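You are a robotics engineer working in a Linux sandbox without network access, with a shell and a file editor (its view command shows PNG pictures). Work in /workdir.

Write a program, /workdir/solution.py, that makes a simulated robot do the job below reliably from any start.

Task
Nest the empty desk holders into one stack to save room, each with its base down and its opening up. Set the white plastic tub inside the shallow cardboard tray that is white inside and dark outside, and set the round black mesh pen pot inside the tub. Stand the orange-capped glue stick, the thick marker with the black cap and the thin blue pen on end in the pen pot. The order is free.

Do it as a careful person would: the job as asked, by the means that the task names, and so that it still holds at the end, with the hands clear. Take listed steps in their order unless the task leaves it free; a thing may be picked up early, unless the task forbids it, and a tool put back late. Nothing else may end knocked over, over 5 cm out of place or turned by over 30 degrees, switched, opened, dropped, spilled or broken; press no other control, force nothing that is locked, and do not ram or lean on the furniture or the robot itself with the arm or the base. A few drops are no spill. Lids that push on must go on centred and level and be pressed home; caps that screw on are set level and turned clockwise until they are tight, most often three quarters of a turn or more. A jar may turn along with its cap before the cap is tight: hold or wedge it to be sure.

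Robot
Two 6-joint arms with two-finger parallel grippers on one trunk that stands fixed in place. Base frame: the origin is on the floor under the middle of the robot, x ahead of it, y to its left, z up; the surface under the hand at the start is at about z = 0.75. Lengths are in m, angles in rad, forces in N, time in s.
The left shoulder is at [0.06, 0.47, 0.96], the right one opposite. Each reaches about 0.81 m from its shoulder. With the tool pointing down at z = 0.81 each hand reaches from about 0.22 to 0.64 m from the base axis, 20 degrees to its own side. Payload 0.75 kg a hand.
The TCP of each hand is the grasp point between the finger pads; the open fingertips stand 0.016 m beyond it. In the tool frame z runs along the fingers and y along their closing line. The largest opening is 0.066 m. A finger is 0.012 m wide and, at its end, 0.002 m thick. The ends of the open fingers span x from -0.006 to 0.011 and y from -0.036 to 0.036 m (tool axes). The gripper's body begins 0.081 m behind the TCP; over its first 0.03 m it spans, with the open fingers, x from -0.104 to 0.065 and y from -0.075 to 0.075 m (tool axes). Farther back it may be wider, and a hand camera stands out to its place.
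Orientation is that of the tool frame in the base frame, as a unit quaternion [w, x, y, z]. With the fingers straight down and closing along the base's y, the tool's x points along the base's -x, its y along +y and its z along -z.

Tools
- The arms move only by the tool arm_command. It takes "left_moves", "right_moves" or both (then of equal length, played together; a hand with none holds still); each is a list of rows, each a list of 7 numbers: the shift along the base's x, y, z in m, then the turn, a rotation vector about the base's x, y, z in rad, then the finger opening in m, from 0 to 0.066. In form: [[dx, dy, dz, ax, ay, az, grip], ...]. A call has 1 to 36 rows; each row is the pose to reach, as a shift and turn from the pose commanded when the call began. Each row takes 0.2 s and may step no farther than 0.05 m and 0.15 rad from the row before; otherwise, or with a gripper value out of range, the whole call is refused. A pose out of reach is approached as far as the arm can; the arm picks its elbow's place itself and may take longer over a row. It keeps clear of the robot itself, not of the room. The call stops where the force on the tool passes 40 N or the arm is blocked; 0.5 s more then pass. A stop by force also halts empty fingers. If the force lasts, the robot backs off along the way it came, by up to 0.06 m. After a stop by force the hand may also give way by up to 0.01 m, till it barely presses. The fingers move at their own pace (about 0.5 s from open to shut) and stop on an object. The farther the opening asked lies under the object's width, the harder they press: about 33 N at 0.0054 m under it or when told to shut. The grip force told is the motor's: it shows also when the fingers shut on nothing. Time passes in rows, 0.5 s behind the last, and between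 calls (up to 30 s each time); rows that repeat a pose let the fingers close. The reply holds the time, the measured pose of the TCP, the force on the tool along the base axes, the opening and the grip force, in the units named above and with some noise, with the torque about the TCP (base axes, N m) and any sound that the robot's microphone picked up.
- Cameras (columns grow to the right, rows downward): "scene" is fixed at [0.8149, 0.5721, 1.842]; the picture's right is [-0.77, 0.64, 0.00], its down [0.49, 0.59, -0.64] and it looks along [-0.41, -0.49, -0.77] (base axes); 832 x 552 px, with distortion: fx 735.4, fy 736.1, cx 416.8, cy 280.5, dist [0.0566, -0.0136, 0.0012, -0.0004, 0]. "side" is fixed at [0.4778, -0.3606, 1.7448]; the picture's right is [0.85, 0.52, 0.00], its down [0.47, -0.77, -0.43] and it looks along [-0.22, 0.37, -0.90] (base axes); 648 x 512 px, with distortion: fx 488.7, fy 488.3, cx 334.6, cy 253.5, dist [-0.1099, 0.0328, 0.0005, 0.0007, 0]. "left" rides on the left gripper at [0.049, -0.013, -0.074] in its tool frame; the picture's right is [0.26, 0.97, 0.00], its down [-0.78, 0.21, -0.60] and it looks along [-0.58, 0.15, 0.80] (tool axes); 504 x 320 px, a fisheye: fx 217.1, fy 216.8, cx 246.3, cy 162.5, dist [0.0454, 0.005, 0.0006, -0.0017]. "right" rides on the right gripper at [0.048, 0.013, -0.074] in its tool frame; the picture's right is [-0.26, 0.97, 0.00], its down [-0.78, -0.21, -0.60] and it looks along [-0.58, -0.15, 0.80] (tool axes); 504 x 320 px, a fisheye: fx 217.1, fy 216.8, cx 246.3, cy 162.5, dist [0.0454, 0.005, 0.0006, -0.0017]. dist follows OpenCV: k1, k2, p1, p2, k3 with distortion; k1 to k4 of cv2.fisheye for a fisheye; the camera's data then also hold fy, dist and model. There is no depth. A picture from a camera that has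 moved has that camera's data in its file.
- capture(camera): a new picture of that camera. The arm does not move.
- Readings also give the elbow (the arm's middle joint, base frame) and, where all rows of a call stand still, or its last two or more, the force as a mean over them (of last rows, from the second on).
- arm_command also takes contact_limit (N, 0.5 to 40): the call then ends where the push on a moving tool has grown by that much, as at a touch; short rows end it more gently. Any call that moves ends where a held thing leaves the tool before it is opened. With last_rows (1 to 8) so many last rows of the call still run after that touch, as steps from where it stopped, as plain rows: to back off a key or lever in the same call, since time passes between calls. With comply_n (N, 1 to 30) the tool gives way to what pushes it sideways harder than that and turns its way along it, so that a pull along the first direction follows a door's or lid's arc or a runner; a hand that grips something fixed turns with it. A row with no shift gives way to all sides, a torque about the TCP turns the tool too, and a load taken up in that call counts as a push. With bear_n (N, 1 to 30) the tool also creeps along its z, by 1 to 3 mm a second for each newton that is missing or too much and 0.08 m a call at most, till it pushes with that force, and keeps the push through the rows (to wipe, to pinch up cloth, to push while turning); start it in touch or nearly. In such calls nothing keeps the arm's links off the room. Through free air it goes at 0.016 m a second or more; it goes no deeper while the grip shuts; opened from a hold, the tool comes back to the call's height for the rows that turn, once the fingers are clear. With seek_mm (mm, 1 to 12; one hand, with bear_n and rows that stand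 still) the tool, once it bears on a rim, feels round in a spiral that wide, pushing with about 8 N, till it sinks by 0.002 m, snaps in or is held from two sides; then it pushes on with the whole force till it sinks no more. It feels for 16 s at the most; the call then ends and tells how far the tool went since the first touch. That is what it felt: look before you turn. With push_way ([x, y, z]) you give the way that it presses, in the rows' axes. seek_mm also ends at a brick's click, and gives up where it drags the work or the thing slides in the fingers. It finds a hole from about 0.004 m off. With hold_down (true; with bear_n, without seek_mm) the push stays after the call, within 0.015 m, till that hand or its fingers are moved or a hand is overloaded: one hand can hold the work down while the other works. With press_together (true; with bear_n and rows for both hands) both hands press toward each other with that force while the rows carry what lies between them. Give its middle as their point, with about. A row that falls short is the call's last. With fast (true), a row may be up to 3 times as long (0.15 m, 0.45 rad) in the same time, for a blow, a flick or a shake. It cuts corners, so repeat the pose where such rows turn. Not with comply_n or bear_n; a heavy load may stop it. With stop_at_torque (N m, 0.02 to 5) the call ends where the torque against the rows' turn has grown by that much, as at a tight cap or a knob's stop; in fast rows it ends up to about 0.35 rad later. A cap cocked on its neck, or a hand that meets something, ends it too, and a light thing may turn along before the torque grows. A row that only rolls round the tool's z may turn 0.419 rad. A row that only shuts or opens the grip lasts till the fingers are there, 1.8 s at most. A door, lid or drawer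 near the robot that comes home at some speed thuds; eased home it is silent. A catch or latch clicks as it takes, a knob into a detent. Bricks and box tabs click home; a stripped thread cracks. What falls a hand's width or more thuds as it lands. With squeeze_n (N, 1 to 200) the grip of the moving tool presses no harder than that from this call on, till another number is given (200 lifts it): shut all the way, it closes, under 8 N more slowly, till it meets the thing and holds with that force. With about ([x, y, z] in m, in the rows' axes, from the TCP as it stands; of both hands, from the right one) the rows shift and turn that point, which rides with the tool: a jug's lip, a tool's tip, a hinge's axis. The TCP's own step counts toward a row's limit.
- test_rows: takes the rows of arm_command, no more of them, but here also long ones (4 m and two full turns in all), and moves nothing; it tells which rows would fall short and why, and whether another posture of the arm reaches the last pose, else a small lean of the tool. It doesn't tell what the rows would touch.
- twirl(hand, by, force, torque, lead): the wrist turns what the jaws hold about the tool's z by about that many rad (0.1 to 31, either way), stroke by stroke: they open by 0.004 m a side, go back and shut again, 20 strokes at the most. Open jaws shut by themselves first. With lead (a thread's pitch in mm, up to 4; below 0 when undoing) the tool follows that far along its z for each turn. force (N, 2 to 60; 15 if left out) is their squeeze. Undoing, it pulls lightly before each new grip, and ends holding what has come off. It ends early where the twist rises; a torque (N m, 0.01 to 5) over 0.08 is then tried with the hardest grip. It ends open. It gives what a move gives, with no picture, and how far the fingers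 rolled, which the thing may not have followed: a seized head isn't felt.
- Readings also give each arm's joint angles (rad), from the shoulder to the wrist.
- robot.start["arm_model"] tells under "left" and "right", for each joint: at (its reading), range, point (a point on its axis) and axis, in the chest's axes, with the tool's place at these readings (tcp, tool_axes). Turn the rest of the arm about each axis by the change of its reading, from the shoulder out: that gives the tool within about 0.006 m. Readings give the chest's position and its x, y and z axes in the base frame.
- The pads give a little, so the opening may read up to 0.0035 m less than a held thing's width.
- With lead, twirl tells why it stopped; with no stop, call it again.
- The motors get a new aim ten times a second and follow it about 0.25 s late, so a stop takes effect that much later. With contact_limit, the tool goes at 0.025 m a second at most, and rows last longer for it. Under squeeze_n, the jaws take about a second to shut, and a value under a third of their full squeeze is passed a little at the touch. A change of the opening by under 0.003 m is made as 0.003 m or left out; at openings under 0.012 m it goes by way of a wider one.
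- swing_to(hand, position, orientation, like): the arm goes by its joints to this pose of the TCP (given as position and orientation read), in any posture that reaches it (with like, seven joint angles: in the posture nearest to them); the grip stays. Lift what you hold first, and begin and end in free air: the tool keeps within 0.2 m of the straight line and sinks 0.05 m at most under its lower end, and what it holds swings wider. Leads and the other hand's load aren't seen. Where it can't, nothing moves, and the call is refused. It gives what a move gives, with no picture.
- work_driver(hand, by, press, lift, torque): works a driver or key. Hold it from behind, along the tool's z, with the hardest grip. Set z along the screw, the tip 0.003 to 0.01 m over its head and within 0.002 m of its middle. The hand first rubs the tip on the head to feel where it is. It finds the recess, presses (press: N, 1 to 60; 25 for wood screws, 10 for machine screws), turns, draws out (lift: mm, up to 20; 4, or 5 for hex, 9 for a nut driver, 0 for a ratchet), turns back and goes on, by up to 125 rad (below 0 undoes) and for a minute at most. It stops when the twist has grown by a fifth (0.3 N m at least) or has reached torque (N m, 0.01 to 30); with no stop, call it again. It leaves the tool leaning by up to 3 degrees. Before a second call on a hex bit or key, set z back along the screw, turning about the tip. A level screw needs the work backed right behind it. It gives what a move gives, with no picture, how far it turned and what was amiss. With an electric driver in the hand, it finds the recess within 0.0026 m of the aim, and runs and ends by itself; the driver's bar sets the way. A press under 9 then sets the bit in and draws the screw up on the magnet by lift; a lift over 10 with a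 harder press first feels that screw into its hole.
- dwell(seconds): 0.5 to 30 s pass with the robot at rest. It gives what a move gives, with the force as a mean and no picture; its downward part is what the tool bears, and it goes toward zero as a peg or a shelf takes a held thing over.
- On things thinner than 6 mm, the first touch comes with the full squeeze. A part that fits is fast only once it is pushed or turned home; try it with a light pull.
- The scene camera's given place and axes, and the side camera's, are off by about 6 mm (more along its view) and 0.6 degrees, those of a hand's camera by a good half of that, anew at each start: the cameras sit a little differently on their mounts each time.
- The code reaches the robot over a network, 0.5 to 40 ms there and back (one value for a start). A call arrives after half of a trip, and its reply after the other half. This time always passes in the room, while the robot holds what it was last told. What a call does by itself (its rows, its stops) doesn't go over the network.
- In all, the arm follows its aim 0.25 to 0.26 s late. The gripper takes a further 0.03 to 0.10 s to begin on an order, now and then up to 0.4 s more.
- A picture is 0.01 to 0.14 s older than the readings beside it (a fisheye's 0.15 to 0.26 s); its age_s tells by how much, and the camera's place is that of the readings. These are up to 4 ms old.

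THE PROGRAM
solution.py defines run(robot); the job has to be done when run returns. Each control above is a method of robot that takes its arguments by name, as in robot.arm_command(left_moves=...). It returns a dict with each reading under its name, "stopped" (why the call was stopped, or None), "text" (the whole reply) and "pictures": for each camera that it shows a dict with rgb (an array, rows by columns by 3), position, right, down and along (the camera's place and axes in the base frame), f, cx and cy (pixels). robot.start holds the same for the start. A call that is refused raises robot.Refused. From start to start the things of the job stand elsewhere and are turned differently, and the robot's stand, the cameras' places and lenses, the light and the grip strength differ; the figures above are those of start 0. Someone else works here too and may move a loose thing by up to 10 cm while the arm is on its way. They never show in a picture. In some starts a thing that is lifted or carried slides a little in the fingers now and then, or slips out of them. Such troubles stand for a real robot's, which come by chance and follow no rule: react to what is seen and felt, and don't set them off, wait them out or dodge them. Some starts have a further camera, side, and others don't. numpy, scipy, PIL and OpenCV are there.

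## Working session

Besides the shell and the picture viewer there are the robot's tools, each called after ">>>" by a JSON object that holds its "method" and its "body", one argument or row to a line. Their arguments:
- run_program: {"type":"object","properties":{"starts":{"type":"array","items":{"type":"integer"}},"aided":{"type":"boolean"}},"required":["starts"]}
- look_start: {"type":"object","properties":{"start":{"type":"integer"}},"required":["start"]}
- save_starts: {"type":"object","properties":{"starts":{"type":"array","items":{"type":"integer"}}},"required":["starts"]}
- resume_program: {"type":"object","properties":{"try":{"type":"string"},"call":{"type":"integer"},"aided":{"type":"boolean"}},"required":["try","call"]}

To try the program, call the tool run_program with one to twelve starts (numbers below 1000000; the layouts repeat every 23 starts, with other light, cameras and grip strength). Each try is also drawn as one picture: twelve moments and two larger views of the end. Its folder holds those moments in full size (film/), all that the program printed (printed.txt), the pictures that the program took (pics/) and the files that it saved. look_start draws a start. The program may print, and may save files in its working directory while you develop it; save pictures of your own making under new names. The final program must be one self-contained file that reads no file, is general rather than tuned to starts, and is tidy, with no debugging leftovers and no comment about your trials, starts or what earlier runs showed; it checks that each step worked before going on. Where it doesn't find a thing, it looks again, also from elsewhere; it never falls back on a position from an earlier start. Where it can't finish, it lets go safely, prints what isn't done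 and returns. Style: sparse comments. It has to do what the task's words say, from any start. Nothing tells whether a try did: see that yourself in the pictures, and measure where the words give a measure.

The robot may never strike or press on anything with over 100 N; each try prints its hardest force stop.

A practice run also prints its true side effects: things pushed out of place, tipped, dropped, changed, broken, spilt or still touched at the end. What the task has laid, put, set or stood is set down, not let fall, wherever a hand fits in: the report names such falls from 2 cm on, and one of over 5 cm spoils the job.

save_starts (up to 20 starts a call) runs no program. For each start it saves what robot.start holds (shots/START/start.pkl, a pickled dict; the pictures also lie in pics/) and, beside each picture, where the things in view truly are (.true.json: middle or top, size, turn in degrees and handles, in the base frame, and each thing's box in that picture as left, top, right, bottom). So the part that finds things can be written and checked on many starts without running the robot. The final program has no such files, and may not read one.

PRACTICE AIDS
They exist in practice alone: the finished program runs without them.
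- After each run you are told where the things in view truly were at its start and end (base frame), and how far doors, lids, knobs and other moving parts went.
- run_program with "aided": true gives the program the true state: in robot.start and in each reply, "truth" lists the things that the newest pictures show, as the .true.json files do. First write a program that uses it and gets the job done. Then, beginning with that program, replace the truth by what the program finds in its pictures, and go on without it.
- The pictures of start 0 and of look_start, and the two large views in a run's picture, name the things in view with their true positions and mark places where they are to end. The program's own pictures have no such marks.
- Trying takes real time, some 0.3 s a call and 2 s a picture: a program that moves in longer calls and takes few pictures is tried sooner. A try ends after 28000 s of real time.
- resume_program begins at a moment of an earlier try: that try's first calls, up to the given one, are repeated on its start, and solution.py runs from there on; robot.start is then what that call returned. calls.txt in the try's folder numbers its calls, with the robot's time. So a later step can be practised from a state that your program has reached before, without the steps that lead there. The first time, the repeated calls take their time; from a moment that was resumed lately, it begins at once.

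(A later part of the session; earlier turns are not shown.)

```bash
cd /workdir && wc -l dev/src/*.py && cat dev/build.sh && cat dev/src/a_geom.py dev/src/b_arm.py
```

```text
   87 dev/src/a_geom.py
  161 dev/src/b_arm.py
  145 dev/src/c_things.py
  193 dev/src/d_plan.py
  138 dev/src/e_view.py
  208 dev/src/f_sight.py
  231 dev/src/g_job.py
 1163 total
#!/bin/bash
# build.sh [final]
cd /workdir/dev
if [ "$1" = final ]; then cat src/*.py > ../solution.py; else cat src/*.py exp/dbg_tail.py > ../solution.py; fi
python3 -m py_compile ../solution.py && wc -l ../solution.py
"""Nests the tub in the tray and the pen pot in the tub, then stands three sticks in the pot."""
import itertools

import cv2
import numpy as np
from scipy.spatial.transform import Rotation

TABLE = 0.75
UP = np.array([0.0, 0.0, 1.0])
rad = np.radians
norm = np.linalg.norm
inv = np.linalg.inv


class Trouble(Exception):
    pass


def rot_y(a):
    c, s = np.cos(a), np.sin(a)
    return np.array([[c, 0, s], [0, 1, 0], [-s, 0, c]])


def rot_z(a):
    c, s = np.cos(a), np.sin(a)
    return np.array([[c, -s, 0], [s, c, 0], [0, 0, 1]])


def rot_vec(v):
    return cv2.Rodrigues(np.asarray(v, float))[0]


def turn_between(A, B):
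    return Rotation.from_matrix(B[:3, :3] @ A[:3, :3].T).as_rotvec()


def frame(R=np.eye(3), p=(0, 0, 0)):
    T = np.eye(4)
    T[:3, :3], T[:3, 3] = R, p
    return T


def shifted(T, d):
    return frame(T[:3, :3], T[:3, 3] + d)


def apply(T, points):
    return points @ T[:3, :3].T + T[:3, 3]


def unit(v):
    return v / (norm(v, axis=-1, keepdims=True) + 1e-12)


def flat(angle):
    return np.array([np.cos(angle), np.sin(angle), 0.0])


def bearing(v):
    return np.arctan2(v[1], v[0])


def tool(heading, tilt=0.0, roll=0.0):
    """Fingers down, then tipped toward the heading about their closing line."""
    return rot_z(heading) @ rot_y(np.pi - tilt) @ rot_z(roll)


def lattice(*axes):
    return np.stack(np.meshgrid(*axes, indexing="ij"), -1).reshape(-1, len(axes))


def box_skin(low, high, step):
    points = lattice(*[np.linspace(a, b, int((b - a) / step) + 2) for a, b in zip(low, high)])
    return points[(np.isclose(points, low) | np.isclose(points, high)).any(1)]


def rounded_loop(a, b, r, z, step):
    """Points and tangents, anticlockwise round a rounded rectangle."""
    angles = (np.arange(4)[:, None] + np.linspace(0, 1, 12)).ravel() * np.pi / 2
    centres = np.repeat([(1, 1), (-1, 1), (-1, -1), (1, -1)], 12, 0) * (a - r, b - r)
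    corners = centres + r * np.c_[np.cos(angles), np.sin(angles)]
    corners = np.c_[np.vstack([corners, corners[:1]]), np.full(49, z)]
    run = np.r_[0, np.cumsum(norm(np.diff(corners, axis=0), axis=1) + 1e-9)]
    count = max(int(run[-1] / step), 8)
    at = (np.arange(count) + 0.5) * run[-1] / count
    points = np.stack([np.interp(at, run, c) for c in corners.T], 1)
    return points, unit(np.roll(points, -1, 0) - np.roll(points, 1, 0))


UPPER, FORE, HAND, CRANK = np.hypot(0.3, 0.06), 0.3, 0.1997, np.arctan2(0.06, 0.3)
LOW = np.array([-2.9, -1.7, 0.55, -2.9, 0.2, -3.0])
HIGH = np.array([2.9, 1.15, 2.85, 2.9, 2.1, 3.0])
PLAY = rad([0.17, 0.8, 0.5, 0.15, 0.28, 0.22])
OPEN = 0.066


def hand_skin(opening):
    """Points on the gripper in the tool frame; the fingers come first."""
    parts = []
    for depth in np.arange(0, 0.09, 0.007):
        half, thick = min(0.008 + 0.27 * depth, 0.03), min(0.002 + 0.3 * depth, 0.024)
        across = 0.002 + np.linspace(-half, half, int(half / 0.004) + 1)
        faces = opening / 2 + np.array([0, thick])
        parts.append(lattice(across, np.r_[faces, -faces], [0.016 - depth]))
    return np.vstack(parts), BODY


BODY = np.vstack([
    box_skin((-0.032, -0.075, -0.12), (0.032, 0.075, -0.078), 0.016),
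    box_skin((0.035, -0.03, -0.1), (0.066, 0.03, -0.066), 0.016),
    box_skin((-0.104, -0.025, -0.14), (-0.05, 0.025, -0.085), 0.016),
    *[rounded_loop(r, r, r, z, 0.016)[0] for r in (0.05, 0.085) for z in (-0.145, -0.19)]])
HAND_BALLS = np.array([(0, 0, -0.005, 0.018), (0, 0, -0.04, 0.04), (0, 0, -0.1, 0.08), (-0.075, 0, -0.11, 0.045),
                       (0, 0, -0.17, 0.08)])


class Arm:
    """Joint angles here are the true ones: the readings plus the estimated offsets."""

    def __init__(self, robot, name):
        self.robot, self.name = robot, name
        self.side = 1 if name == "left" else -1
        self.shoulder = np.array([0.06, 0.47 * self.side, 0.96])
        self.offset = np.zeros(6)
        self.mount = np.eye(4)
        self.slack = np.zeros(6)
        self.opening = OPEN
        self.other = self.load = self.hold = None
        self.note(robot.start)

    def note(self, reply):
        j, s = reply[self.name + "_joint angles"], -self.side
        self.read = np.array([s * j[0], j[1], j[3], s * j[4], j[5], s * j[6]])
        self.width = reply[self.name + "_grip_width"]
        if self.load:
            self.load.pose = self.pose @ self.hold

    @property
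    def q(self):
        return self.read + self.offset

    @property
    def pose(self):
        return self.fk(self.q)

    def elbow(self, q):
        return self.shoulder + UPPER * (rot_z(q[0]) @ rot_y(q[1] + CRANK))[:, 2]

    def fk(self, q):
        fore = rot_z(q[0]) @ rot_y(q[1] + q[2])
        R = fore @ rot_z(q[3]) @ rot_y(q[4]) @ rot_z(q[5])
        return frame(R, self.elbow(q) + FORE * fore[:, 2] + HAND * R[:, 2])

    def hinges(self, q):
        """The twist of each joint about the base's origin, one to a column."""
        waist = rot_z(q[0])
        fore = waist @ rot_y(q[1] + q[2])
        axes = np.array([UP, waist[:, 1], waist[:, 1], fore[:, 2], (fore @ rot_z(q[3]))[:, 1], self.fk(q)[:3, 2]])
        points = [self.shoulder] * 2 + [self.elbow(q)] * 2 + [self.elbow(q) + FORE * fore[:, 2]] * 2
        return np.c_[axes, np.cross(points, axes)].T

    def balls(self, q):
        """Rows of x, y, z, radius that cover the hand and the forearm."""
        T = self.fk(q)
        fore = np.linspace(self.elbow(q), T[:3, 3] - HAND * T[:3, 2], 6)
        return np.vstack([np.c_[apply(T, HAND_BALLS[:, :3]), HAND_BALLS[:, 3]], np.c_[fore, [0.05] * 6]])

    def eye_on(self, target, heading, slant, distance, spin=0.0):
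        """The TCP pose that shows the target in the part of the picture that the fingers leave free."""
        R = tool(heading, slant, spin)
        eye, R = target - distance * R[:, 2], R @ rot_y(rad(10))
        return frame(R, eye - R @ (0.049, -0.013 * self.side, -0.074))

    def ik(self, T):
        w = T[:3, 3] - HAND * T[:3, 2] - self.shoulder
        cosine = (w @ w - UPPER ** 2 - FORE ** 2) / (2 * UPPER * FORE)
        if abs(cosine) >= 1:
            return None
        bend = np.arccos(cosine)
        pitch = np.arctan2(norm(w[:2]), w[2]) - np.arctan2(FORE * np.sin(bend), UPPER + FORE * cosine)
        M = (rot_z(bearing(w)) @ rot_y(pitch + bend)).T @ T[:3, :3]
        q = np.array([bearing(w), pitch - CRANK, bend + CRANK, np.arctan2(M[1, 2], M[0, 2]),
                      np.arccos(np.clip(M[2, 2], -1, 1)), np.arctan2(M[2, 1], -M[2, 0])])
        return q if (q > LOW).all() and (q < HIGH).all() else None

    @staticmethod
    def strain(q):
        """Cost of a posture that is near a limit, stretched out or straight in the wrist."""
        low = np.maximum(LOW + [0.3, 0.3, 0.65, 0.3, 0.35, 0.45] - q, 0)
        high = np.maximum(q - HIGH + [0.3, 0.2, 0.35, 0.3, 0.2, 0.45], 0)
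        return 8 * (low @ low + high @ high) + 0.05 * abs(q[3])

    def line(self, A, B):
        turn, shift = turn_between(A, B), B[:3, 3] - A[:3, 3]
        count = int(max(norm(shift) / 0.015, norm(turn) / 0.08)) + 1
        path = []
        for s in np.arange(1, count + 1) / count:
            q = self.ik(frame(rot_vec(s * turn) @ A[:3, :3], A[:3, 3] + s * shift))
            if q is None or path and abs(q - path[-1]).max() > 0.4:
                return None
            path.append(q)
        return path

    @staticmethod
    def sweep(q0, q1):
        count = int((abs(q1 - q0) * [2, 2, 2, 1, 1, 1]).max() / 0.08) + 1
        return list(np.linspace(q0, q1, count + 1)[1:])

    def aim(self, q, slack):
        """The pose to command so that the soft joints come to rest at q."""
        sag = -0.05 * norm(self.fk(q)[:2, 3] - self.shoulder[:2])
        return self.fk(q - self.offset + slack + [0, sag, 0, 0, 0, 0])

    def pace(self, path, step):
        path = np.array([self.q, *path])
        poses = [self.fk(q) for q in path]
        spans = [max(norm(B[:3, 3] - A[:3, 3]), norm(turn_between(A, B)) / 3.6, abs(dq).max() / 5)
                 for A, B, dq in zip(poses, poses[1:], np.diff(path, axis=0))]
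        run = np.r_[0, np.cumsum(spans)]
        at = np.linspace(0, run[-1], int(run[-1] / step) + 2)[1:]
        return list(np.stack([np.interp(at, run, joint) for joint in path.T], 1))

    def command(self, rows, **options):
        reply = self.robot.arm_command(**{self.name + "_moves": np.array(rows).tolist()}, **options)
        self.note(reply)
        return reply["stopped"]

    def follow(self, path, step=0.026, **options):
        """Moves along a joint path, leading each joint by its stiction; tells what stopped it."""
        goals = self.pace(path, step)
        goals.append(goals[-1])
        while goals:
            last, slack, rows = self.q, self.slack, []
            start = self.aim(last, slack)
            for goal in goals[:36]:
                slack = np.clip(slack + 4 * (goal - last), -PLAY, PLAY)
                last, T = goal, self.aim(goal, slack)
                rows.append([*(T[:3, 3] - start[:3, 3]), *turn_between(start, T), self.opening])
            goals = goals[36:]
            stopped = self.command(rows, **options)
            self.slack = np.zeros(6) if stopped else np.clip(slack + last - self.q, -PLAY, PLAY)
            if stopped:
                return stopped
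        return None

    def grip(self, opening):
        self.opening = float(np.clip(opening, 0, OPEN))
        self.command([[0, 0, 0, 0, 0, 0, self.opening]] * 4)
```

```bash
cd /workdir && cat dev/src/c_things.py dev/src/d_plan.py
```

```text
BRIGHT, BLUE, ORANGE = np.array([1, 1, 1]) / 3, np.array([-1, 0, 1]), np.array([2, -1.4, -0.6])
EDGE = np.dtype([("point", "f4", 3), ("axis", "f4", 3), ("tint", "f4", 3), ("radius", "f4"), ("bulge", "f4"),
                 ("loose", "f4"), ("weight", "f4")])


def edges(points, axes, tint, radius=0.0, bulge=0.0, loose=0.0, weight=1.0):
    """Short pieces of outline and the colour change expected across them.

    With a radius a piece is a strip with two borders, without one it is a step. With a bulge it is a
    colour border round a stick. Loose is the gain for a strip's contrast of any other colour.
    """
    out = np.zeros(len(points), EDGE)
    for name, value in zip(EDGE.names, (points, axes, tint, radius, bulge, loose, weight)):
        out[name] = value
    return out


class Thing:
    pose = holder = None

    @property
    def standing(self):
        return abs(self.pose[2, 2]) > 0.7

    @property
    def placed(self):
        known = self.holder and self.pose is not None and self.holder.pose is not None
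        return bool(known and self.sits(inv(self.holder.pose) @ self.pose))

    @property
    def foot(self):
        return apply(self.pose, self.skin)[:, 2].min()


class Bin(Thing):
    """An open holder; its frame lies in the middle of its base."""

    def __init__(self, name, half, corner, height, lip=0.001, taper=0.0, bank=0.0):
        self.name, self.half, self.corner = name, np.array(half), corner
        self.height, self.lip, self.taper = height, lip, taper
        self.bank = bank  # lean of fingers that touch both the lip and the wall under it
        self.round, self.radius = half[0] == corner, half[1]
        self.thinnest = 0.0008
        self.skin = np.vstack([self.loop(z, (height - z) * taper + lip * (z < height), 0.012)[0]
                               for z in np.linspace(0, height, 6)])

    def loop(self, z, inset, step):
        return rounded_loop(*(self.half - inset), max(self.corner - inset, 0), z, step)

    def beyond(self, local):
        """How far points in this frame lie outside the rim, seen from above."""
        d = abs(local[..., :2]) - self.half + self.corner
        return norm(np.maximum(d, 0), axis=-1) + np.minimum(d.max(-1), 0) - self.corner

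    def gap(self, points):
        local = apply(inv(self.pose), points)
        out, above = self.beyond(local), local[..., 2] - self.height
        wall = abs(out + self.lip + self.taper * np.maximum(-above, 0))
        rim = np.maximum(abs(out + self.lip / 2) - self.lip / 2, 0)
        return np.minimum(np.hypot(wall, np.maximum(above, 0)), np.hypot(rim, above))

    def hides(self, points, eye):
        start, end = apply(inv(self.pose), points), apply(inv(self.pose), eye)
        levels = np.linspace(0, self.height, 5)[:, None]
        share = np.clip((levels - start[:, 2]) / np.maximum(end[2] - start[:, 2], 1e-6), 0, 1)
        crossings = start + share[..., None] * (end - start)
        inside = self.beyond(crossings) + (self.height - crossings[..., 2]) * self.taper < 0.002
        within = (self.beyond(start) < 0) & (start[:, 2] > 0)
        return np.where(within, ~inside[-1], inside.any(0)) & (start[:, 2] < self.height)

    def sits(self, T):
        base = apply(T, self.loop(0, self.lip + self.taper * self.height, 0.02)[0])
        return T[2, 2] > np.cos(rad(8)) and self.holder.beyond(base).max() < 0 and base[:, 2].mean() < 0.015


class Rod(Thing):
    """A stick along its own z; its frame lies in its middle."""

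    def __init__(self, name, length, radius, parts, borders):
        self.name, self.length, self.radius = name, length, radius
        self.round, self.thinnest = True, 2 * radius - 0.006
        self.skin = np.vstack([rounded_loop(radius, radius, radius, z, 0.008)[0]
                               for z in np.linspace(-length / 2, length / 2, 15)])
        pieces = [edges(np.linspace(low, high, count)[:, None] * UP, UP, tint, radius, loose=loose, weight=weight)
                  for low, high, count, tint, loose, weight in parts]
        pieces += [edges([z * UP], UP, tint, bulge=radius, weight=weight) for z, tint, weight in borders]
        self.edges = np.concatenate(pieces)

    def gap(self, points):
        local = apply(inv(self.pose), points)
        out, past = norm(local[..., :2], axis=-1) - self.radius, abs(local[..., 2]) - self.length / 2
        return np.hypot(np.maximum(out, 0), np.maximum(past, 0)) + np.minimum(np.maximum(out, past), 0)

    def sits(self, T):
        ends = apply(T, np.outer([-0.5, 0.5], UP) * self.length)
        low = ends[ends[:, 2].argmin()]
        return self.standing and self.holder.beyond(low) < 0 and abs(low[2]) < 0.025


class Desk:
    def __init__(self):
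        tray = self.tray = Bin("cardboard tray", (0.2035, 0.1255), 0.002, 0.046)
        tub = self.tub = Bin("white tub", (0.135, 0.085), 0.036, 0.1, lip=0.008, taper=0.13, bank=rad(19))
        pot = self.pot = Bin("pen pot", (0.04, 0.04), 0.04, 0.098, lip=0.002)
        points, axes = tray.loop(0.046, 0, 0.016)
        straight = (tray.half - abs(points[:, :2])).max(1) > 0.025
        tray.edges = edges(points[straight], axes[straight], 2.5 * BRIGHT)
        tub.edges = np.concatenate([edges(*tub.loop(0.1, 0, 0.014), 6 * BRIGHT),
                                    edges(*tub.loop(0.1, 0.0085, 0.028), -12 * BRIGHT, weight=0.5)])
        pot.edges = np.concatenate([edges(*pot.loop(0.096, 0.002, 0.007), -3 * BRIGHT, 0.002, loose=4),
                                    edges(*pot.loop(0.004, 0.003, 0.014), -3 * BRIGHT, 0.001, weight=0.5)])
        self.glue = Rod("glue stick", 0.097, 0.0123,
                        [(0.016, 0.044, 6, 2.5 * ORANGE, 0, 1.5), (-0.04, 0.004, 6, 3 * BRIGHT, 1, 1)],
                        [(0.011, 2.5 * ORANGE, 3)])
        self.marker = Rod("marker", 0.135, 0.0088,
                          [(-0.055, 0.016, 9, 2.5 * BRIGHT, 1, 1), (0.027, 0.062, 5, -4 * BRIGHT, 1.5, 0.6)],
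                          [(0.021, -1.5 * BRIGHT, 3), (-0.06, 1.5 * BRIGHT, 2)])
        self.pen = Rod("blue pen", 0.142, 0.005,
                       [(-0.058, 0.015, 10, 1.8 * BLUE, 0, 1), (0.025, 0.049, 4, -3 * BRIGHT, 2, 0.6)],
                       [(0.02, -2.5 * BLUE, 2), (-0.063, 2.5 * BLUE, 1.5)])
        self.rods = [self.glue, self.marker, self.pen]
        self.things = [tray, tub, pot, *self.rods]
        for thing, holder in zip(self.things[1:], (tray, tub, pot, pot, pot)):
            thing.holder = holder
        self.clutter = np.zeros((0, 3))

    def bins(self):
        return [thing for thing in self.things if isinstance(thing, Bin) and thing.pose is not None]

    def contents(self, holder):
        inside = [thing for thing in self.things if thing.holder is holder and thing.placed]
        return inside + [deeper for thing in inside for deeper in self.contents(thing)]

    def gap(self, points, skip=()):
        """Distance of each point from the robot's deck and the things on the desk."""
        gaps = np.hypot(np.maximum(points[..., 0] - 0.178, 0), np.maximum(points[..., 2] - 0.836, 0))
        for thing in self.things:
            if thing.pose is not None and thing not in skip:
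                gaps = np.minimum(gaps, thing.gap(points))
        for x, y, top in self.clutter:
            out = np.hypot(points[..., 0] - x, points[..., 1] - y) - 0.032
            gaps = np.minimum(gaps, np.hypot(np.maximum(out, 0), np.maximum(points[..., 2] - top, 0)))
        return gaps


def backed(T, distance):
    """The pose from which the fingers come down to T without a move along their closing line."""
    return shifted(T, distance * unit(UP - T[2, 1] * T[:3, 1]))


def squeeze_cost(gap, wanted):
    return 10 * max(1 - gap / wanted, 0) ** 2


def ball_gap(A, B):
    return (norm(A[:, None, :3] - B[:, :3], axis=-1) - A[:, None, 3] - B[:, 3]).min()


def cheapest(options, extra_cost):
    """The option, a tuple that begins with its cost, that is best when the dearer-to-reckon rest is added."""
    best = None
    for cost, *option in sorted(options, key=lambda option: option[0]):
        if best and cost >= best[0]:
            break
        cost += extra_cost(*option, (best[0] if best else np.inf) - cost)
        if cost < (best[0] if best else np.inf):
            best = cost, *option
    return best


class Planner:
    def __init__(self, desk, arms):
        self.desk, self.arms = desk, arms

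    def nearest_arm(self, point):
        return min(self.arms, key=lambda arm: norm(point - arm.shoulder))

    def hand_cost(self, T, opening, thing=None, held=False):
        """Cost of the hand's nearness to all but what the fingers take, at T and on the way down to it."""
        fingers, body = (apply(T, part) for part in hand_skin(opening))
        cost = squeeze_cost(body[:, 2].min() - TABLE, 0.02)
        for points, skip, wanted in ((fingers, [thing], 0.012), (body, [thing] * held, 0.025)):
            points = points[points[:, 2] < TABLE + 0.17]
            if len(points):
                column = points + np.array([0, 0.012, 0.03])[:, None, None] * (backed(T, 1) - T)[:3, 3]
                cost += squeeze_cost(self.desk.gap(column, skip).min(), wanted)
        return cost

    def grasps(self, thing):
        """Yields (kind, cost, TCP pose, opening); grasps of one kind leave the same ways to set down."""
        T, rolls = thing.pose, (0, np.pi)
        if isinstance(thing, Bin):
            for k, turn, tilt, roll in itertools.product(range(16) if thing.round else (4, 12), (1, -1),
                                                         rad([0, 12, 24, 36]), rolls):
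                out = flat(k * np.pi / 8)
                bank = rot_vec(thing.bank * np.cross(UP, out))
                point = out * (thing.half[1] - thing.lip / 2) + thing.height * UP - 0.01 * bank[:, 2]
                R = bank @ tool(k * np.pi / 8 + turn * np.pi / 2, tilt, roll)
                yield (0 if thing.round else k, turn, tilt, roll), tilt + roll / 8, T @ frame(R, point), 0.046
        elif thing.standing:
            top = T[:3, 3] + (thing.length / 2 - 0.005) * T[:3, 2] * np.sign(T[2, 2])
            for heading, tilt, roll in itertools.product(np.arange(16) * np.pi / 8, rad([0, 12, 24, 36]), rolls):
                yield (tilt, roll), tilt + roll / 8, frame(tool(heading, tilt, roll), top), 0.056
        else:
            opening, banks = 2 * thing.radius + 0.022, np.linspace(-35, 35, 5) * thing.radius
            for end, tilt, roll, bank in itertools.product((1, -1), rad([21, 28, 35, 42]), rolls, banks):
                along = end * T[:3, 2]
                R = rot_vec(bank * along) @ tool(bearing(along), tilt, roll)
                point = T[:3, 3] - (thing.length / 2 - 0.014) * along
                upward = unit(np.cross(R[:, 1], along))
                lowest = (point + hand_skin(opening)[0] @ R.T)[:, 2].min()
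                point += upward * (TABLE + 0.001 - lowest) / upward[2]
                yield (end, tilt, roll), roll / 3 + 12 * bank ** 2 + 4 * abs(tilt - rad(35)), frame(R, point), opening

    def seats(self, arm, thing, hold):
        """Yields (cost, pose) for the held thing in the holder where it belongs."""
        desk, holder = self.desk, thing.holder.pose
        if isinstance(thing, Bin):
            spots = lattice(np.linspace(-0.04, 0.04, 5), (0,) if thing.round else (-0.015, 0, 0.015), [0.002])
            later = [self.nearest_arm(rod.pose[:3, 3]) for rod in desk.rods if rod.pose is not None]
            for spot, turn in itertools.product(spots, rad(range(0, 360, 15 if thing.round else 180))):
                T = frame(rot_z(bearing(holder[:3, 0]) + turn), apply(holder, spot))
                stretch = max(norm(T[:2, 3] - user.shoulder[:2]) for user in later + [arm])
                yield abs(spot) @ (7, 20, 0) + 20 * max(stretch - 0.6, 0), T
            return
        up = hold[:3, 2] * -np.sign(hold[:3, 2] @ hold[:3, 3])
        ahead = unit(UP - up[2] * up) if abs(up[2]) < 0.99 else unit(np.cross(up, [0, 1, 0]))
        upright = np.array([ahead, np.cross(up, ahead), up]) @ hold[:3, :3]
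        floor = holder[:3, 3] + 0.003 * UP
        stout = thing is desk.glue
        spots = [r * flat(a) for r in ((0.015,) if stout else (0.007, 0.014, 0.021)) for a in np.arange(16) * np.pi / 8]
        headings = bearing(floor - arm.shoulder) + rad(np.arange(-60, 61, 15))
        for heading, lean in itertools.product(headings, [0] if stout else rad([0, 6, 12])):
            R = rot_z(heading) @ rot_y(lean)
            poses = [frame(R @ upright, floor + spot + R[:, 2] * thing.length / 2) for spot in spots]
            gaps = desk.gap(np.array([apply(T, thing.skin) for T in poses]), [thing]).min(1)
            for gap, T in zip(gaps, poses):
                cost = squeeze_cost(gap, 0.012) + 2 * lean
                if cost < 8:
                    yield cost, T

    def rise(self, thing):
        """How far a thing has to be lifted to pass over the rim of its holder."""
        return thing.holder.height + (0.035 if thing is self.desk.tub else 0.022)

    def release(self, thing):
        if isinstance(thing, Rod):
            return 2 * thing.radius + 0.009
        return 0.05 if thing is self.desk.tub else 0.026

    def best_seat(self, arm, thing, hold, loyalty=0.0):
        """(cost, TCP pose) of the best way to set the held thing down, or None."""
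        options = []
        for cost, seat in self.seats(arm, thing, hold):
            T = seat @ inv(hold)
            q, above = arm.ik(T), arm.ik(shifted(T, self.rise(thing) * UP))
            if q is not None and above is not None and abs(q - above).max() < 1.2:
                options.append((cost + arm.strain(q) + arm.strain(above) / 2 + loyalty * norm(above - arm.q), T))
        options = sorted(options, key=lambda option: option[0])[:150]
        return cheapest(options, lambda T, _: self.hand_cost(T, self.release(thing), thing, True))

    def best_grasp(self, arm, thing, loyalty=0.0):
        """(cost, kind, TCP pose, opening) of the best grasp that also lets the thing be set down, or None."""
        options, onward = [], {}
        for kind, cost, T, opening in self.grasps(thing):
            q, above = arm.ik(T), arm.ik(backed(T, 0.06))
            if q is not None and above is not None and abs(q - above).max() < 1.2:
                cost += arm.strain(q) + arm.strain(above) / 2 + 0.1 * abs(q[5]) + loyalty * norm(above - arm.q)
                options.append((cost, kind, T, opening))

        def extra_cost(kind, T, opening, budget):
            cost = self.hand_cost(T, opening, thing)
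            if cost < budget and kind not in onward:
                onward[kind] = self.best_seat(arm, thing, inv(T) @ thing.pose)
            if cost >= budget or not onward[kind]:
                return np.inf
            return cost + onward[kind][0] + 0.15 * abs(arm.ik(T) - arm.ik(onward[kind][1])).max()

        return cheapest(options, extra_cost)

    def vantage(self, arm, target, distance, dislike, busy):
        """A pose with a free view of the target, clear of the other arm in its busy postures."""
        taken = np.vstack([arm.other.balls(q) for q in busy])
        options = []
        for turn, slant, far in itertools.product(rad(range(-90, 91, 15)), rad([10, 25, 40, 55]), (1, 1.2, 1.45)):
            heading = bearing(target - arm.shoulder) + turn
            T = arm.eye_on(target, heading, slant, far * distance)
            q, sight = arm.ik(T), tool(heading, slant)[:, 2]
            if q is not None:
                beam = np.c_[target - np.linspace(0.08, far * distance, 8)[:, None] * sight, np.zeros(8)]
                cost = arm.strain(q) + 3 * far + dislike(sight) + 0.2 * norm(q - arm.q)
                cost += 3 * squeeze_cost(ball_gap(arm.balls(q), taken), 0.06) + squeeze_cost(ball_gap(beam, taken), 0.03) / 4
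                options.append((cost, T))
        best = cheapest(options, lambda T, _: self.hand_cost(shifted(T, -0.025 * UP), OPEN))

    def path_gap(self, arm, path):
        skin = np.vstack([*hand_skin(arm.opening), *([apply(arm.hold, arm.load.skin)] if arm.load else [])])
        points = np.vstack([apply(arm.fk(q), skin) for q in path])
        gap = ball_gap(np.vstack([arm.balls(q) for q in path]), arm.other.balls(arm.other.q)) + 0.01
        points = points[points[:, 2] < TABLE + 0.2]
        if len(points):
            gap = min(gap, self.desk.gap(points, [arm.load]).min(), points[:, 2].min() - TABLE)
        return gap

    def lift(self, arm):
        """A short way up for a thing just gripped, away from what it stands against."""
        T, skin = arm.pose, apply(arm.load.pose, arm.load.skin)
        steps = [0.04 * UP] + [0.04 * UP + 0.01 * flat(a) for a in rad(range(0, 360, 45))]
        steps = [step for step in steps if arm.ik(shifted(T, step)) is not None] or steps
        return shifted(T, max(steps, key=lambda step: min(self.desk.gap(skin + step / 2, [arm.load]).min(), 0.008)))

    def route(self, arm, goal):
        """A joint path to the pose that keeps the hand and its load in free air, or None."""
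        start, end, best = arm.pose, arm.ik(goal), (0.004, None)
        if end is None:
            return None
        wanted = 0.8 * min(0.03, self.path_gap(arm, [arm.q]), self.path_gap(arm, [end]))
        high = [q for q in (arm.ik(frame(tool(bearing(p - arm.shoulder)), (*p[:2], 1.1))) for p in
                            (start[:3, 3], goal[:3, 3], arm.shoulder + (0.25, 0, 0))) if q is not None]
        for via, lift in itertools.product([None, *high], (0, 0.02, 0.05, 0.09, 0.14)):
            top = max(start[2, 3], goal[2, 3]) + lift
            for first, last in ((top - start[2, 3], top - goal[2, 3]), (top - start[2, 3], 0), (lift, lift)):
                A, B = shifted(start, first * UP), shifted(goal, last * UP)
                up, down, over = arm.line(start, A) if first else [arm.q], arm.line(B, goal), arm.ik(B)
                if up is None or down is None or over is None:
                    continue
                ways = [arm.line(A, B), arm.sweep(up[-1], over)]
                for across in ways if via is None else [arm.sweep(up[-1], via) + arm.sweep(via, over)]:
                    if across and abs(across[0] - up[-1]).max() < 0.4:
                        path = up + across + down
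                        gap = self.path_gap(arm, path)
                        if gap >= wanted:
                            return path
                        best = max(best, (gap, path), key=lambda option: option[0])
        return best[1]
```

```bash
cd /workdir && cat dev/src/e_view.py dev/src/f_sight.py
```

```text
def soft(x):
    return x / np.sqrt(1 + x * x)


def blurred(image, sigma):
    return cv2.GaussianBlur(image, (0, 0), sigma)


def nudged(T, change):
    return frame(rot_vec(change[:3]) @ T[:3, :3], T[:3, 3] + change[3:])


def twists(R, p):
    """Twists about the base's origin for turns about, then shifts along, the axes R at p."""
    return np.block([[R, np.zeros((3, 3))], [np.cross(p, R.T).T, R]])


class View:
    """A picture from a hand camera; its pose follows the arm's calibration."""

    def __init__(self, picture, arm):
        self.arm, self.read = arm, arm.read.copy()
        self.focal = np.float32([picture["f"], picture["fy"]])
        self.centre = np.float32([picture["cx"], picture["cy"]])
        self.bend = [float(k) for k in picture["dist"][:4]]
        u, _, v = np.linalg.svd(np.array([picture["right"], picture["down"], picture["along"]]).T)
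        self.in_tool = inv(arm.fk(self.read)) @ frame(u @ v, picture["position"])
        self.slack = np.eye(4)
        self.place()
        rgb = blurred(np.float32(picture["rgb"]), 0.7)
        self.image = np.dstack([rgb, self.clear(rgb.shape[:2])])

    def place(self):
        self.pose = self.arm.fk(self.read + self.arm.offset) @ self.in_tool @ self.arm.mount @ self.slack

    def pixel(self, local):
        off_axis = np.hypot(local[..., 0], local[..., 1]) + 1e-9
        t = np.minimum(np.arctan2(off_axis, local[..., 2]), 1.6)
        k, s = self.bend, t * t
        scale = t * (1 + s * (k[0] + s * (k[1] + s * (k[2] + s * k[3])))) / off_axis
        return local[..., :2] * scale[..., None] * self.focal + self.centre

    def project(self, points):
        return self.pixel(apply(inv(self.pose), points))

    def sample(self, uv):
        uv = np.float32(uv)
        count = uv.size // 2
        padded = np.resize(uv, (count // 1024 + 1, 1024, 2))
        return cv2.remap(self.image, padded, None, cv2.INTER_LINEAR).reshape(-1, 4)[:count].reshape(*uv.shape[:-1], 4)

    def clear(self, shape):
        """1 where the picture shows the room, 0 on the fingers, the other arm and the lens's rim."""
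        hidden = np.zeros(shape, np.uint8)
        for side in (1, -1):
            rings = []
            for depth in np.linspace(0.002, 0.086, 13):
                half, thick = 0.007 + 0.29 * depth, min(0.002 + 0.32 * depth, 0.026)
                ring = lattice(0.002 + np.linspace(-half, half, 9),
                               side * (self.arm.width / 2 + np.linspace(0, thick, 4)), [0.016 - depth])
                rings.append(self.pixel(apply(inv(self.in_tool), ring)))
            for pair in zip(rings, rings[1:]):
                cv2.fillConvexPoly(hidden, cv2.convexHull(np.int32(np.vstack(pair))), 1)
        for *centre, radius in self.arm.other.balls(self.arm.other.q):
            sight = centre - self.pose[:3, 3]
            across = unit(np.cross(sight, self.pose[:3, 0]))
            loop = rounded_loop(radius, radius, radius, 0, 0.02)[0][:, :2] @ [across, unit(np.cross(sight, across))]
            if sight @ self.pose[:3, 2] > 0:
                cv2.fillConvexPoly(hidden, cv2.convexHull(np.int32(self.project(centre + loop))), 1)
        hidden = cv2.dilate(hidden, cv2.getStructuringElement(cv2.MORPH_ELLIPSE, (11, 11)))
        rows, columns = np.indices(shape)
        return np.float32((hidden == 0) & (np.hypot(columns - self.centre[0], rows - self.centre[1]) < 244))

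    def probe(self, pieces, R, p):
        """For poses R, p: the pieces' places and cross directions in the camera's frame and the picture."""
        R = np.float32(self.pose[:3, :3].T @ R).transpose(0, 2, 1)
        points = pieces["point"] @ R + np.float32((p - self.pose[:3, 3]) @ self.pose[:3, :3])[:, None]
        axes, distance = pieces["axis"] @ R, norm(points, axis=-1, keepdims=True)
        rays = points / distance
        cosine = (axes * rays).sum(-1, keepdims=True)
        normals = unit(np.where(pieces["bulge"][:, None] > 0, axes - cosine * rays, np.cross(axes, rays)))
        points = points + normals * cosine * pieces["bulge"][:, None]
        size = distance / self.focal[0]
        uv = self.pixel(points)
        return points, normals, size, uv, self.pixel(points + normals * size) - uv

    def contrast(self, pieces, uv, step, size, blur, level=None):
        """How well each piece shows at uv, from -1 to 1, and whether it lies in the clear."""
        radius, span = pieces["radius"][:, None] / size, np.maximum(blur / size, 1.3)
        strip = pieces["radius"] > 0
        inner, outer = np.where(strip[:, None], np.maximum(radius - span, 0), -span), radius + span
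        colours = self.sample(np.stack([uv + step * at for at in (-inner, -outer, inner, outer)]))
        clear = colours[..., 3].min(0) > 0.99
        colours = colours[..., :3]
        level = colours.mean(0) + 12 if level is None else level
        a, b = (colours[0] - colours[1]) / level, (colours[2] - colours[3]) / level
        one, two = (soft(np.einsum("...c,...c", d, pieces["tint"])) for d in (a, b))
        both = (one + two) / 4 + np.minimum(one, two) / 2
        any_colour = soft(np.sqrt(np.maximum(np.einsum("...c,...c", a, b), 0) / 3) * pieces["loose"])
        return np.where(strip, np.maximum(both, any_colour), one), clear

    def score(self, pieces, R, p, blur):
        """Evidence for each pose: near 1 for a plain full view, 0 for no view, below 0 for a miss."""
        scores, chunk = np.zeros(len(p)), 60000 // len(pieces)
        for k in range(0, len(p), chunk):
            _, _, size, uv, step = self.probe(pieces, R[k:k + chunk], p[k:k + chunk])
            shown, clear = self.contrast(pieces, uv, step, size, blur)
            scores[k:k + chunk] = ((shown - 0.25) * clear) @ pieces["weight"]
        return scores / pieces["weight"].sum() / 0.7

    def match(self, thing, T, reach, bins):
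        """Looks for each piece within reach of where pose T puts it.

        Gives points on the thing, the normals of the planes through the lens in which they were seen,
        their weights, and the share of the outline that is in view.
        """
        pieces = thing.edges
        points, normals, size, uv, step = (part[0] for part in self.probe(pieces, T[None, :3, :3], T[None, :3, 3]))
        shares = np.linspace(-1, 1, 25)[:, None, None]
        shifts = shares * (reach / size + 1.5)
        level = self.sample(uv + step * shifts[::3] * 1.5)[..., :3].mean(0) + 12
        shown, clear = self.contrast(pieces, uv + step * shifts, step, size, 0, level)
        shown *= clear
        best = (shown * (1 - 0.25 * shares[..., 0] ** 2)).argmax(0)
        k, each = best.clip(1, 23), np.arange(len(pieces))
        before, peak, after = shown[k - 1, each], shown[k, each], shown[k + 1, each]
        fine = np.clip((before - after) / np.minimum(before - 2 * peak + after, -1e-6) / 2, -1, 1)
        seen = points + normals * ((k + fine - 12)[:, None] / 12 * (reach + 1.5 * size))
        world = apply(self.pose, points)
        visible = clear[10:15].all(0)
        for other in bins:
            if other is not thing:
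                visible &= ~other.hides(world, self.pose[:3, 3])
        planes = unit(normals - unit(seen) * (normals * unit(seen)).sum(1, keepdims=True))
        weights = np.clip(2 * peak - 0.4, 0, 1) * visible * (best == k) * pieces["weight"] / pieces["weight"].sum()
        return apply(inv(T), world), planes, weights, visible @ pieces["weight"] / pieces["weight"].sum()


ARM_DOUBT = np.r_[rad([1, 1.2, 1, 2, 2, 2, 0.35, 0.35, 0.35]), [0.003] * 3]
VIEW_DOUBT = np.r_[rad([0.25] * 3), [0.0012] * 3]


def spread(T, degrees, millimetres, about=None):
    """Columns are the likely errors of pose T: turns about and shifts along the base's axes or a frame's."""
    about = frame(p=T[:3, 3]) if about is None else about
    return twists(about[:3, :3], about[:3, 3] - T[:3, 3]) * np.r_[rad(degrees), np.array(millimetres) / 1000]


def resting_poses(thing, lying, area, floor):
    """Turns and places that cover an area of the floor, with their spacing."""
    low, high = np.array(area)
    if lying:
        along, across, turns = 0.014, min(0.8 * thing.radius, 0.007), np.arange(0, 360, min(1300 * thing.radius, 12))
    elif thing.round:
        along, across, turns = *[0.006 if isinstance(thing, Rod) else 0.003] * 2, [0]
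    else:
        along, across, turns = 0.02, 0.02, np.arange(0, 180, 9)
    height = thing.radius if lying else thing.length / 2 if isinstance(thing, Rod) else 0
    size = norm(high - low) / 2
    grid = lattice(np.arange(-size, size, along), np.arange(-size, size, across), [0])
    R, p = [], []
    for turn in rad(turns):
        points = grid @ rot_z(turn).T + (*(low + high) / 2, floor + height)
        p.append(points[((points[:, :2] > low) & (points[:, :2] < high)).all(1)])
        R.append(np.broadcast_to(rot_z(turn) @ rot_y(lying * np.pi / 2), (len(p[-1]), 3, 3)))
    return np.concatenate(R), np.concatenate(p), across


class Sight:
    """One running estimate of both arms' errors and of where the things are."""

    def __init__(self, desk, arms):
        self.desk, self.arms = desk, arms
        self.slots = {arm: slice(12 * k, 12 * k + 12) for k, arm in enumerate(arms)}
        self.slots.update({thing: slice(24 + 6 * k, 30 + 6 * k) for k, thing in enumerate(desk.things)})
        self.posterior = np.diag(np.r_[ARM_DOUBT, ARM_DOUBT, np.ones(36)] ** 2)
        self.random = np.random.default_rng(0)
        self.begin([])

    def begin(self, views):
        """Takes up new pictures; what the earlier ones told becomes the prior."""
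        self.views, self.seen, self.prior = views, [], self.posterior.copy()
        self.drift = np.zeros(len(self.prior) + 6 * len(views))

    def assume(self, thing, T, doubt):
        """Replaces what was known of a thing's pose."""
        thing.pose, slot = T, self.slots[thing]
        for cov in (self.prior, self.posterior):
            cov[slot, :] = cov[:, slot] = 0
            cov[slot, slot] = doubt @ doubt.T
        self.drift[slot] = 0

    def polish(self, thing, T, doubt, views=None):
        """(score, pose) of the best pose within about this doubt of T."""
        best, total = None, np.zeros(6)
        for scale in (1, 0.6, 0.35, 0.2, 0.1):
            draws = total + self.random.normal(size=(160, 6)) * scale
            draws[0] = total
            changes = draws @ doubt.T
            R, p = Rotation.from_rotvec(changes[:, :3]).as_matrix() @ T[:3, :3], T[:3, 3] + changes[:, 3:]
            blur = 0.5 * scale * norm(doubt[3:], axis=0).max()
            scores = sum(np.maximum(view.score(thing.edges, R, p, blur), 0) for view in views or self.views)
            k = (scores - 0.004 * (draws ** 2).sum(1)).argmax()
            best, total = (scores[k], frame(R[k], p[k])), draws[k]
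        return best

    def search(self, thing, R, p, spacing, count=5):
        """The likeliest few distinct poses among many."""
        for pieces, keep in ((thing.edges[1::4], 3000), (thing.edges, 300)):
            scores = np.zeros(len(p))
            for view in self.views:
                near = np.flatnonzero(view.sample(view.project(p))[:, 3] > (0.5 if isinstance(thing, Rod) else -1))
                scores[near] += np.maximum(view.score(pieces, R[near], p[near], 0.8 * spacing), 0) ** 2
            order = np.argsort(-scores)[:keep]
            R, p = R[order], p[order]
        found = []
        for T in map(frame, R, p):
            if len(found) < count and all(norm(T[:3, 3] - F[:3, 3]) > 0.03 or abs(T - F).max() > 0.5 for F in found):
                found.append(T)
        return found

    def fit(self, things, reaches, hints=None):
        """Adjusts arms and things to the outlines in the pictures; hints say where a view shows a thing."""
        size, count, bins = len(self.drift), len(self.prior), self.desk.bins()
        prior = np.diag(np.r_[np.zeros(count), np.tile(VIEW_DOUBT, len(self.views)) ** -2.0])
        prior[:count, :count] = inv(self.prior)
        for reach in reaches:
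            pairs = hints or {(view, thing): thing.pose for view in self.views for thing in things}
            matches = [(view, thing, *view.match(thing, T, reach, bins)[:3]) for (view, thing), T in pairs.items()]
            for _ in range(3):
                H, b = prior.copy(), -prior @ self.drift
                for view, thing, points, planes, weights in matches:
                    if weights.sum() < 0.12:
                        continue
                    points, planes = apply(thing.pose, points), planes @ view.pose[:3, :3].T
                    rays = points - view.pose[:3, 3]
                    pull = planes * view.focal[0] / norm(rays, axis=1, keepdims=True)
                    errors, A = (pull * rays).sum(1), np.c_[np.cross(points, pull), pull]
                    tolerance = (8 if hints else 0.8) + 0.3 * reach * norm(pull, axis=1)
                    weights = weights * (4 if thing is self.desk.tray else 12) / (1 + (errors / tolerance) ** 2)
                    B, own = np.zeros((6, size)), count + 6 * self.views.index(view)
                    B[:, self.slots[thing]] = twists(np.eye(3), thing.pose[:3, 3])
                    B[:, own:own + 6] = -twists(view.pose[:3, :3], view.pose[:3, 3])
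                    B[:, self.slots[view.arm]] = np.c_[-view.arm.hinges(view.read + view.arm.offset), B[:, own:own + 6]]
                    H += B.T @ (A.T * weights @ A) @ B
                    b -= B.T @ (A.T @ (weights * errors))
                self.shift(np.linalg.solve(H, b))
            hints = None
        self.posterior = inv(H)[:count, :count]

    def shift(self, step):
        self.drift += step
        for arm in self.arms:
            change = step[self.slots[arm]]
            arm.offset = arm.offset + change[:6]
            arm.mount = arm.mount @ nudged(np.eye(4), change[6:])
        for thing in self.desk.things:
            if thing.pose is not None:
                thing.pose = nudged(thing.pose, step[self.slots[thing]])
        for view, change in zip(self.views, step[len(self.prior):].reshape(-1, 6)):
            view.slack = view.slack @ nudged(np.eye(4), change)
            view.place()

    def support(self, thing):
        """How much of the outline is found where it should be and how much is in view, summed over the views."""
        matches = [view.match(thing, thing.pose, 0.001, self.desk.bins()) for view in self.views]
        return sum(match[2].sum() for match in matches), sum(match[3] for match in matches)

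    def evidence(self, thing):
        found, visible = self.support(thing)
        return found - 0.4 * visible - 0.06

    def confirm(self, thing, options, reaches=(0.003, 0.002, 0.001)):
        """Fits each of the (pose, doubt) on trial and adopts the best, if the pictures bear it out."""
        others = [other for other in self.seen if other is not thing]
        pose, prior, posterior, drift = thing.pose, self.prior.copy(), self.posterior.copy(), self.drift.copy()
        best = 0, None
        for option in options:
            self.assume(thing, *option)
            self.fit(others + [thing], reaches)
            best = max(best, (self.evidence(thing) * (1 if best[1] else 1.15), option), key=lambda trial: trial[0])
            self.shift(drift - self.drift)
            thing.pose, self.prior, self.posterior = pose, prior.copy(), posterior.copy()
        if best[1]:
            self.assume(thing, *best[1])
            self.seen = others + [thing]
            self.fit(self.seen, reaches)
        return bool(best[1])

    def anchor(self, areas):
        """Finds big things while the arms' errors are still unknown, and learns these errors from them."""
        hints = {}
        for thing, area in areas.items():
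            options = []
            for T in self.search(thing, *resting_poses(thing, False, area, TABLE), count=6):
                seen = {view: self.polish(thing, T, spread(T, (1.5, 1.5, 3), (15, 15, 6)), [view]) for view in self.views}
                options.append((sum(score ** 2 for score, _ in seen.values()), T, seen))
            _, T, seen = max(options, key=lambda option: option[0])
            self.assume(thing, T, spread(T, (0.7, 0.7, 30), (50, 50, 1)))
            hints.update({(view, thing): pose for view, (score, pose) in seen.items() if score > 0.25})
        self.fit(list(areas), (0.004, 0.008, 0.004, 0.002), hints)
        self.seen = [thing for thing in areas if self.evidence(thing) > 0]

    def locate(self, thing, area, postures, floor=TABLE, guess=None):
        """Looks for a resting thing in an area, lying or not as the postures say; tells whether it is there."""
        poses = [T for lying in postures for T in self.search(thing, *resting_poses(thing, lying, area, floor))]
        scored = []
        for T in poses if guess is None else [guess] + poses:
            turn = 0 if thing.round and abs(T[2, 2]) > 0.7 else 4
            scored.append(self.polish(thing, T, spread(T, (0, 0, turn), (5, 5, 0) if thing.round else (9, 9, 0))))
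        top = max(score for score, _ in scored)
        poses = [guess] * (guess is not None) + [T for score, T in sorted(scored, key=lambda s: -s[0])[:3] if score > top / 2]
        return self.confirm(thing, [(T, spread(T, (0.7, 0.7, 5), (10, 10, 1))) for T in poses], (0.005, 0.0025, 0.001))

    def clutter(self, area, step=0.003):
        """Rows of x, y, top of tall things, found where the pictures agree with each other above the desk."""
        heights = TABLE + np.arange(0, 0.125, 0.008)
        axes = [np.arange(low, high, step) for low, high in zip(*area)]
        cells = np.float32(np.roll(np.stack(np.meshgrid(heights, *axes, indexing="ij"), -1), -1, -1))
        views = [view for view in self.views if view.arm.side * np.mean(area, 0)[1] > 0]
        pixels = [np.float32(view.project(cells)) for view in views]
        agreement, sights = np.zeros(cells.shape[:3]), np.zeros((len(views), *cells.shape[:3]), bool)
        for k, layer in enumerate(cells):
            details = []
            for view, uv, seen in zip(views, pixels, sights):
                colours, eye = view.sample(uv[k]), view.pose[:3, 3]
                seen[k] = (colours[..., 3] > 0.99) & (norm(layer[..., :2] - eye[:2], axis=-1) < 1.1 * (eye[2] - TABLE))
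                mask, tone = np.float32(seen[k]), np.log(colours[..., :3] + 15)
                mean = blurred(tone * mask[..., None], 3) / (blurred(mask, 3)[..., None] + 1e-6)
                details.append(soft(5 * (tone - mean)) * mask[..., None])
            count, own = sights[:, k].sum(0), np.square(details).sum((0, 3))
            shared = np.square(np.sum(details, 0)).sum(-1) - own
            agreement[k] = blurred(shared, 1.6) / blurred(own * np.maximum(count - 1, 0) + 0.04 * count ** 2 + 1.5, 1.6)
        wins = np.zeros(agreement.shape)
        for view, uv, seen in zip(views, pixels, sights):
            best, at = np.zeros(view.image.shape[:2]), tuple(np.int32(uv[seen] + 0.5).T[::-1])
            np.maximum.at(best, at, agreement[seen])
            wins[seen] += agreement[seen] > cv2.dilate(best, np.ones((3, 3)))[at] - 0.06
        agreement *= wins >= np.maximum(0.7 * sights.sum(0), 3)
        tops = np.take_along_axis(cells, agreement.argmax(0)[None, ..., None], 0)[0]
        self.desk.clutter = np.zeros((0, 3))
        tall = (agreement.max(0) > 0.3) & (tops[..., 2] > TABLE + 0.035) & (self.desk.gap(tops) > 0.02)
        count, labels = cv2.connectedComponents(cv2.morphologyEx(np.uint8(tall), cv2.MORPH_OPEN, np.ones((3, 3))))
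        self.desk.clutter = np.array([np.median(tops[labels == k], 0) + 0.01 * UP for k in range(1, count)]).reshape(-1, 3)
```

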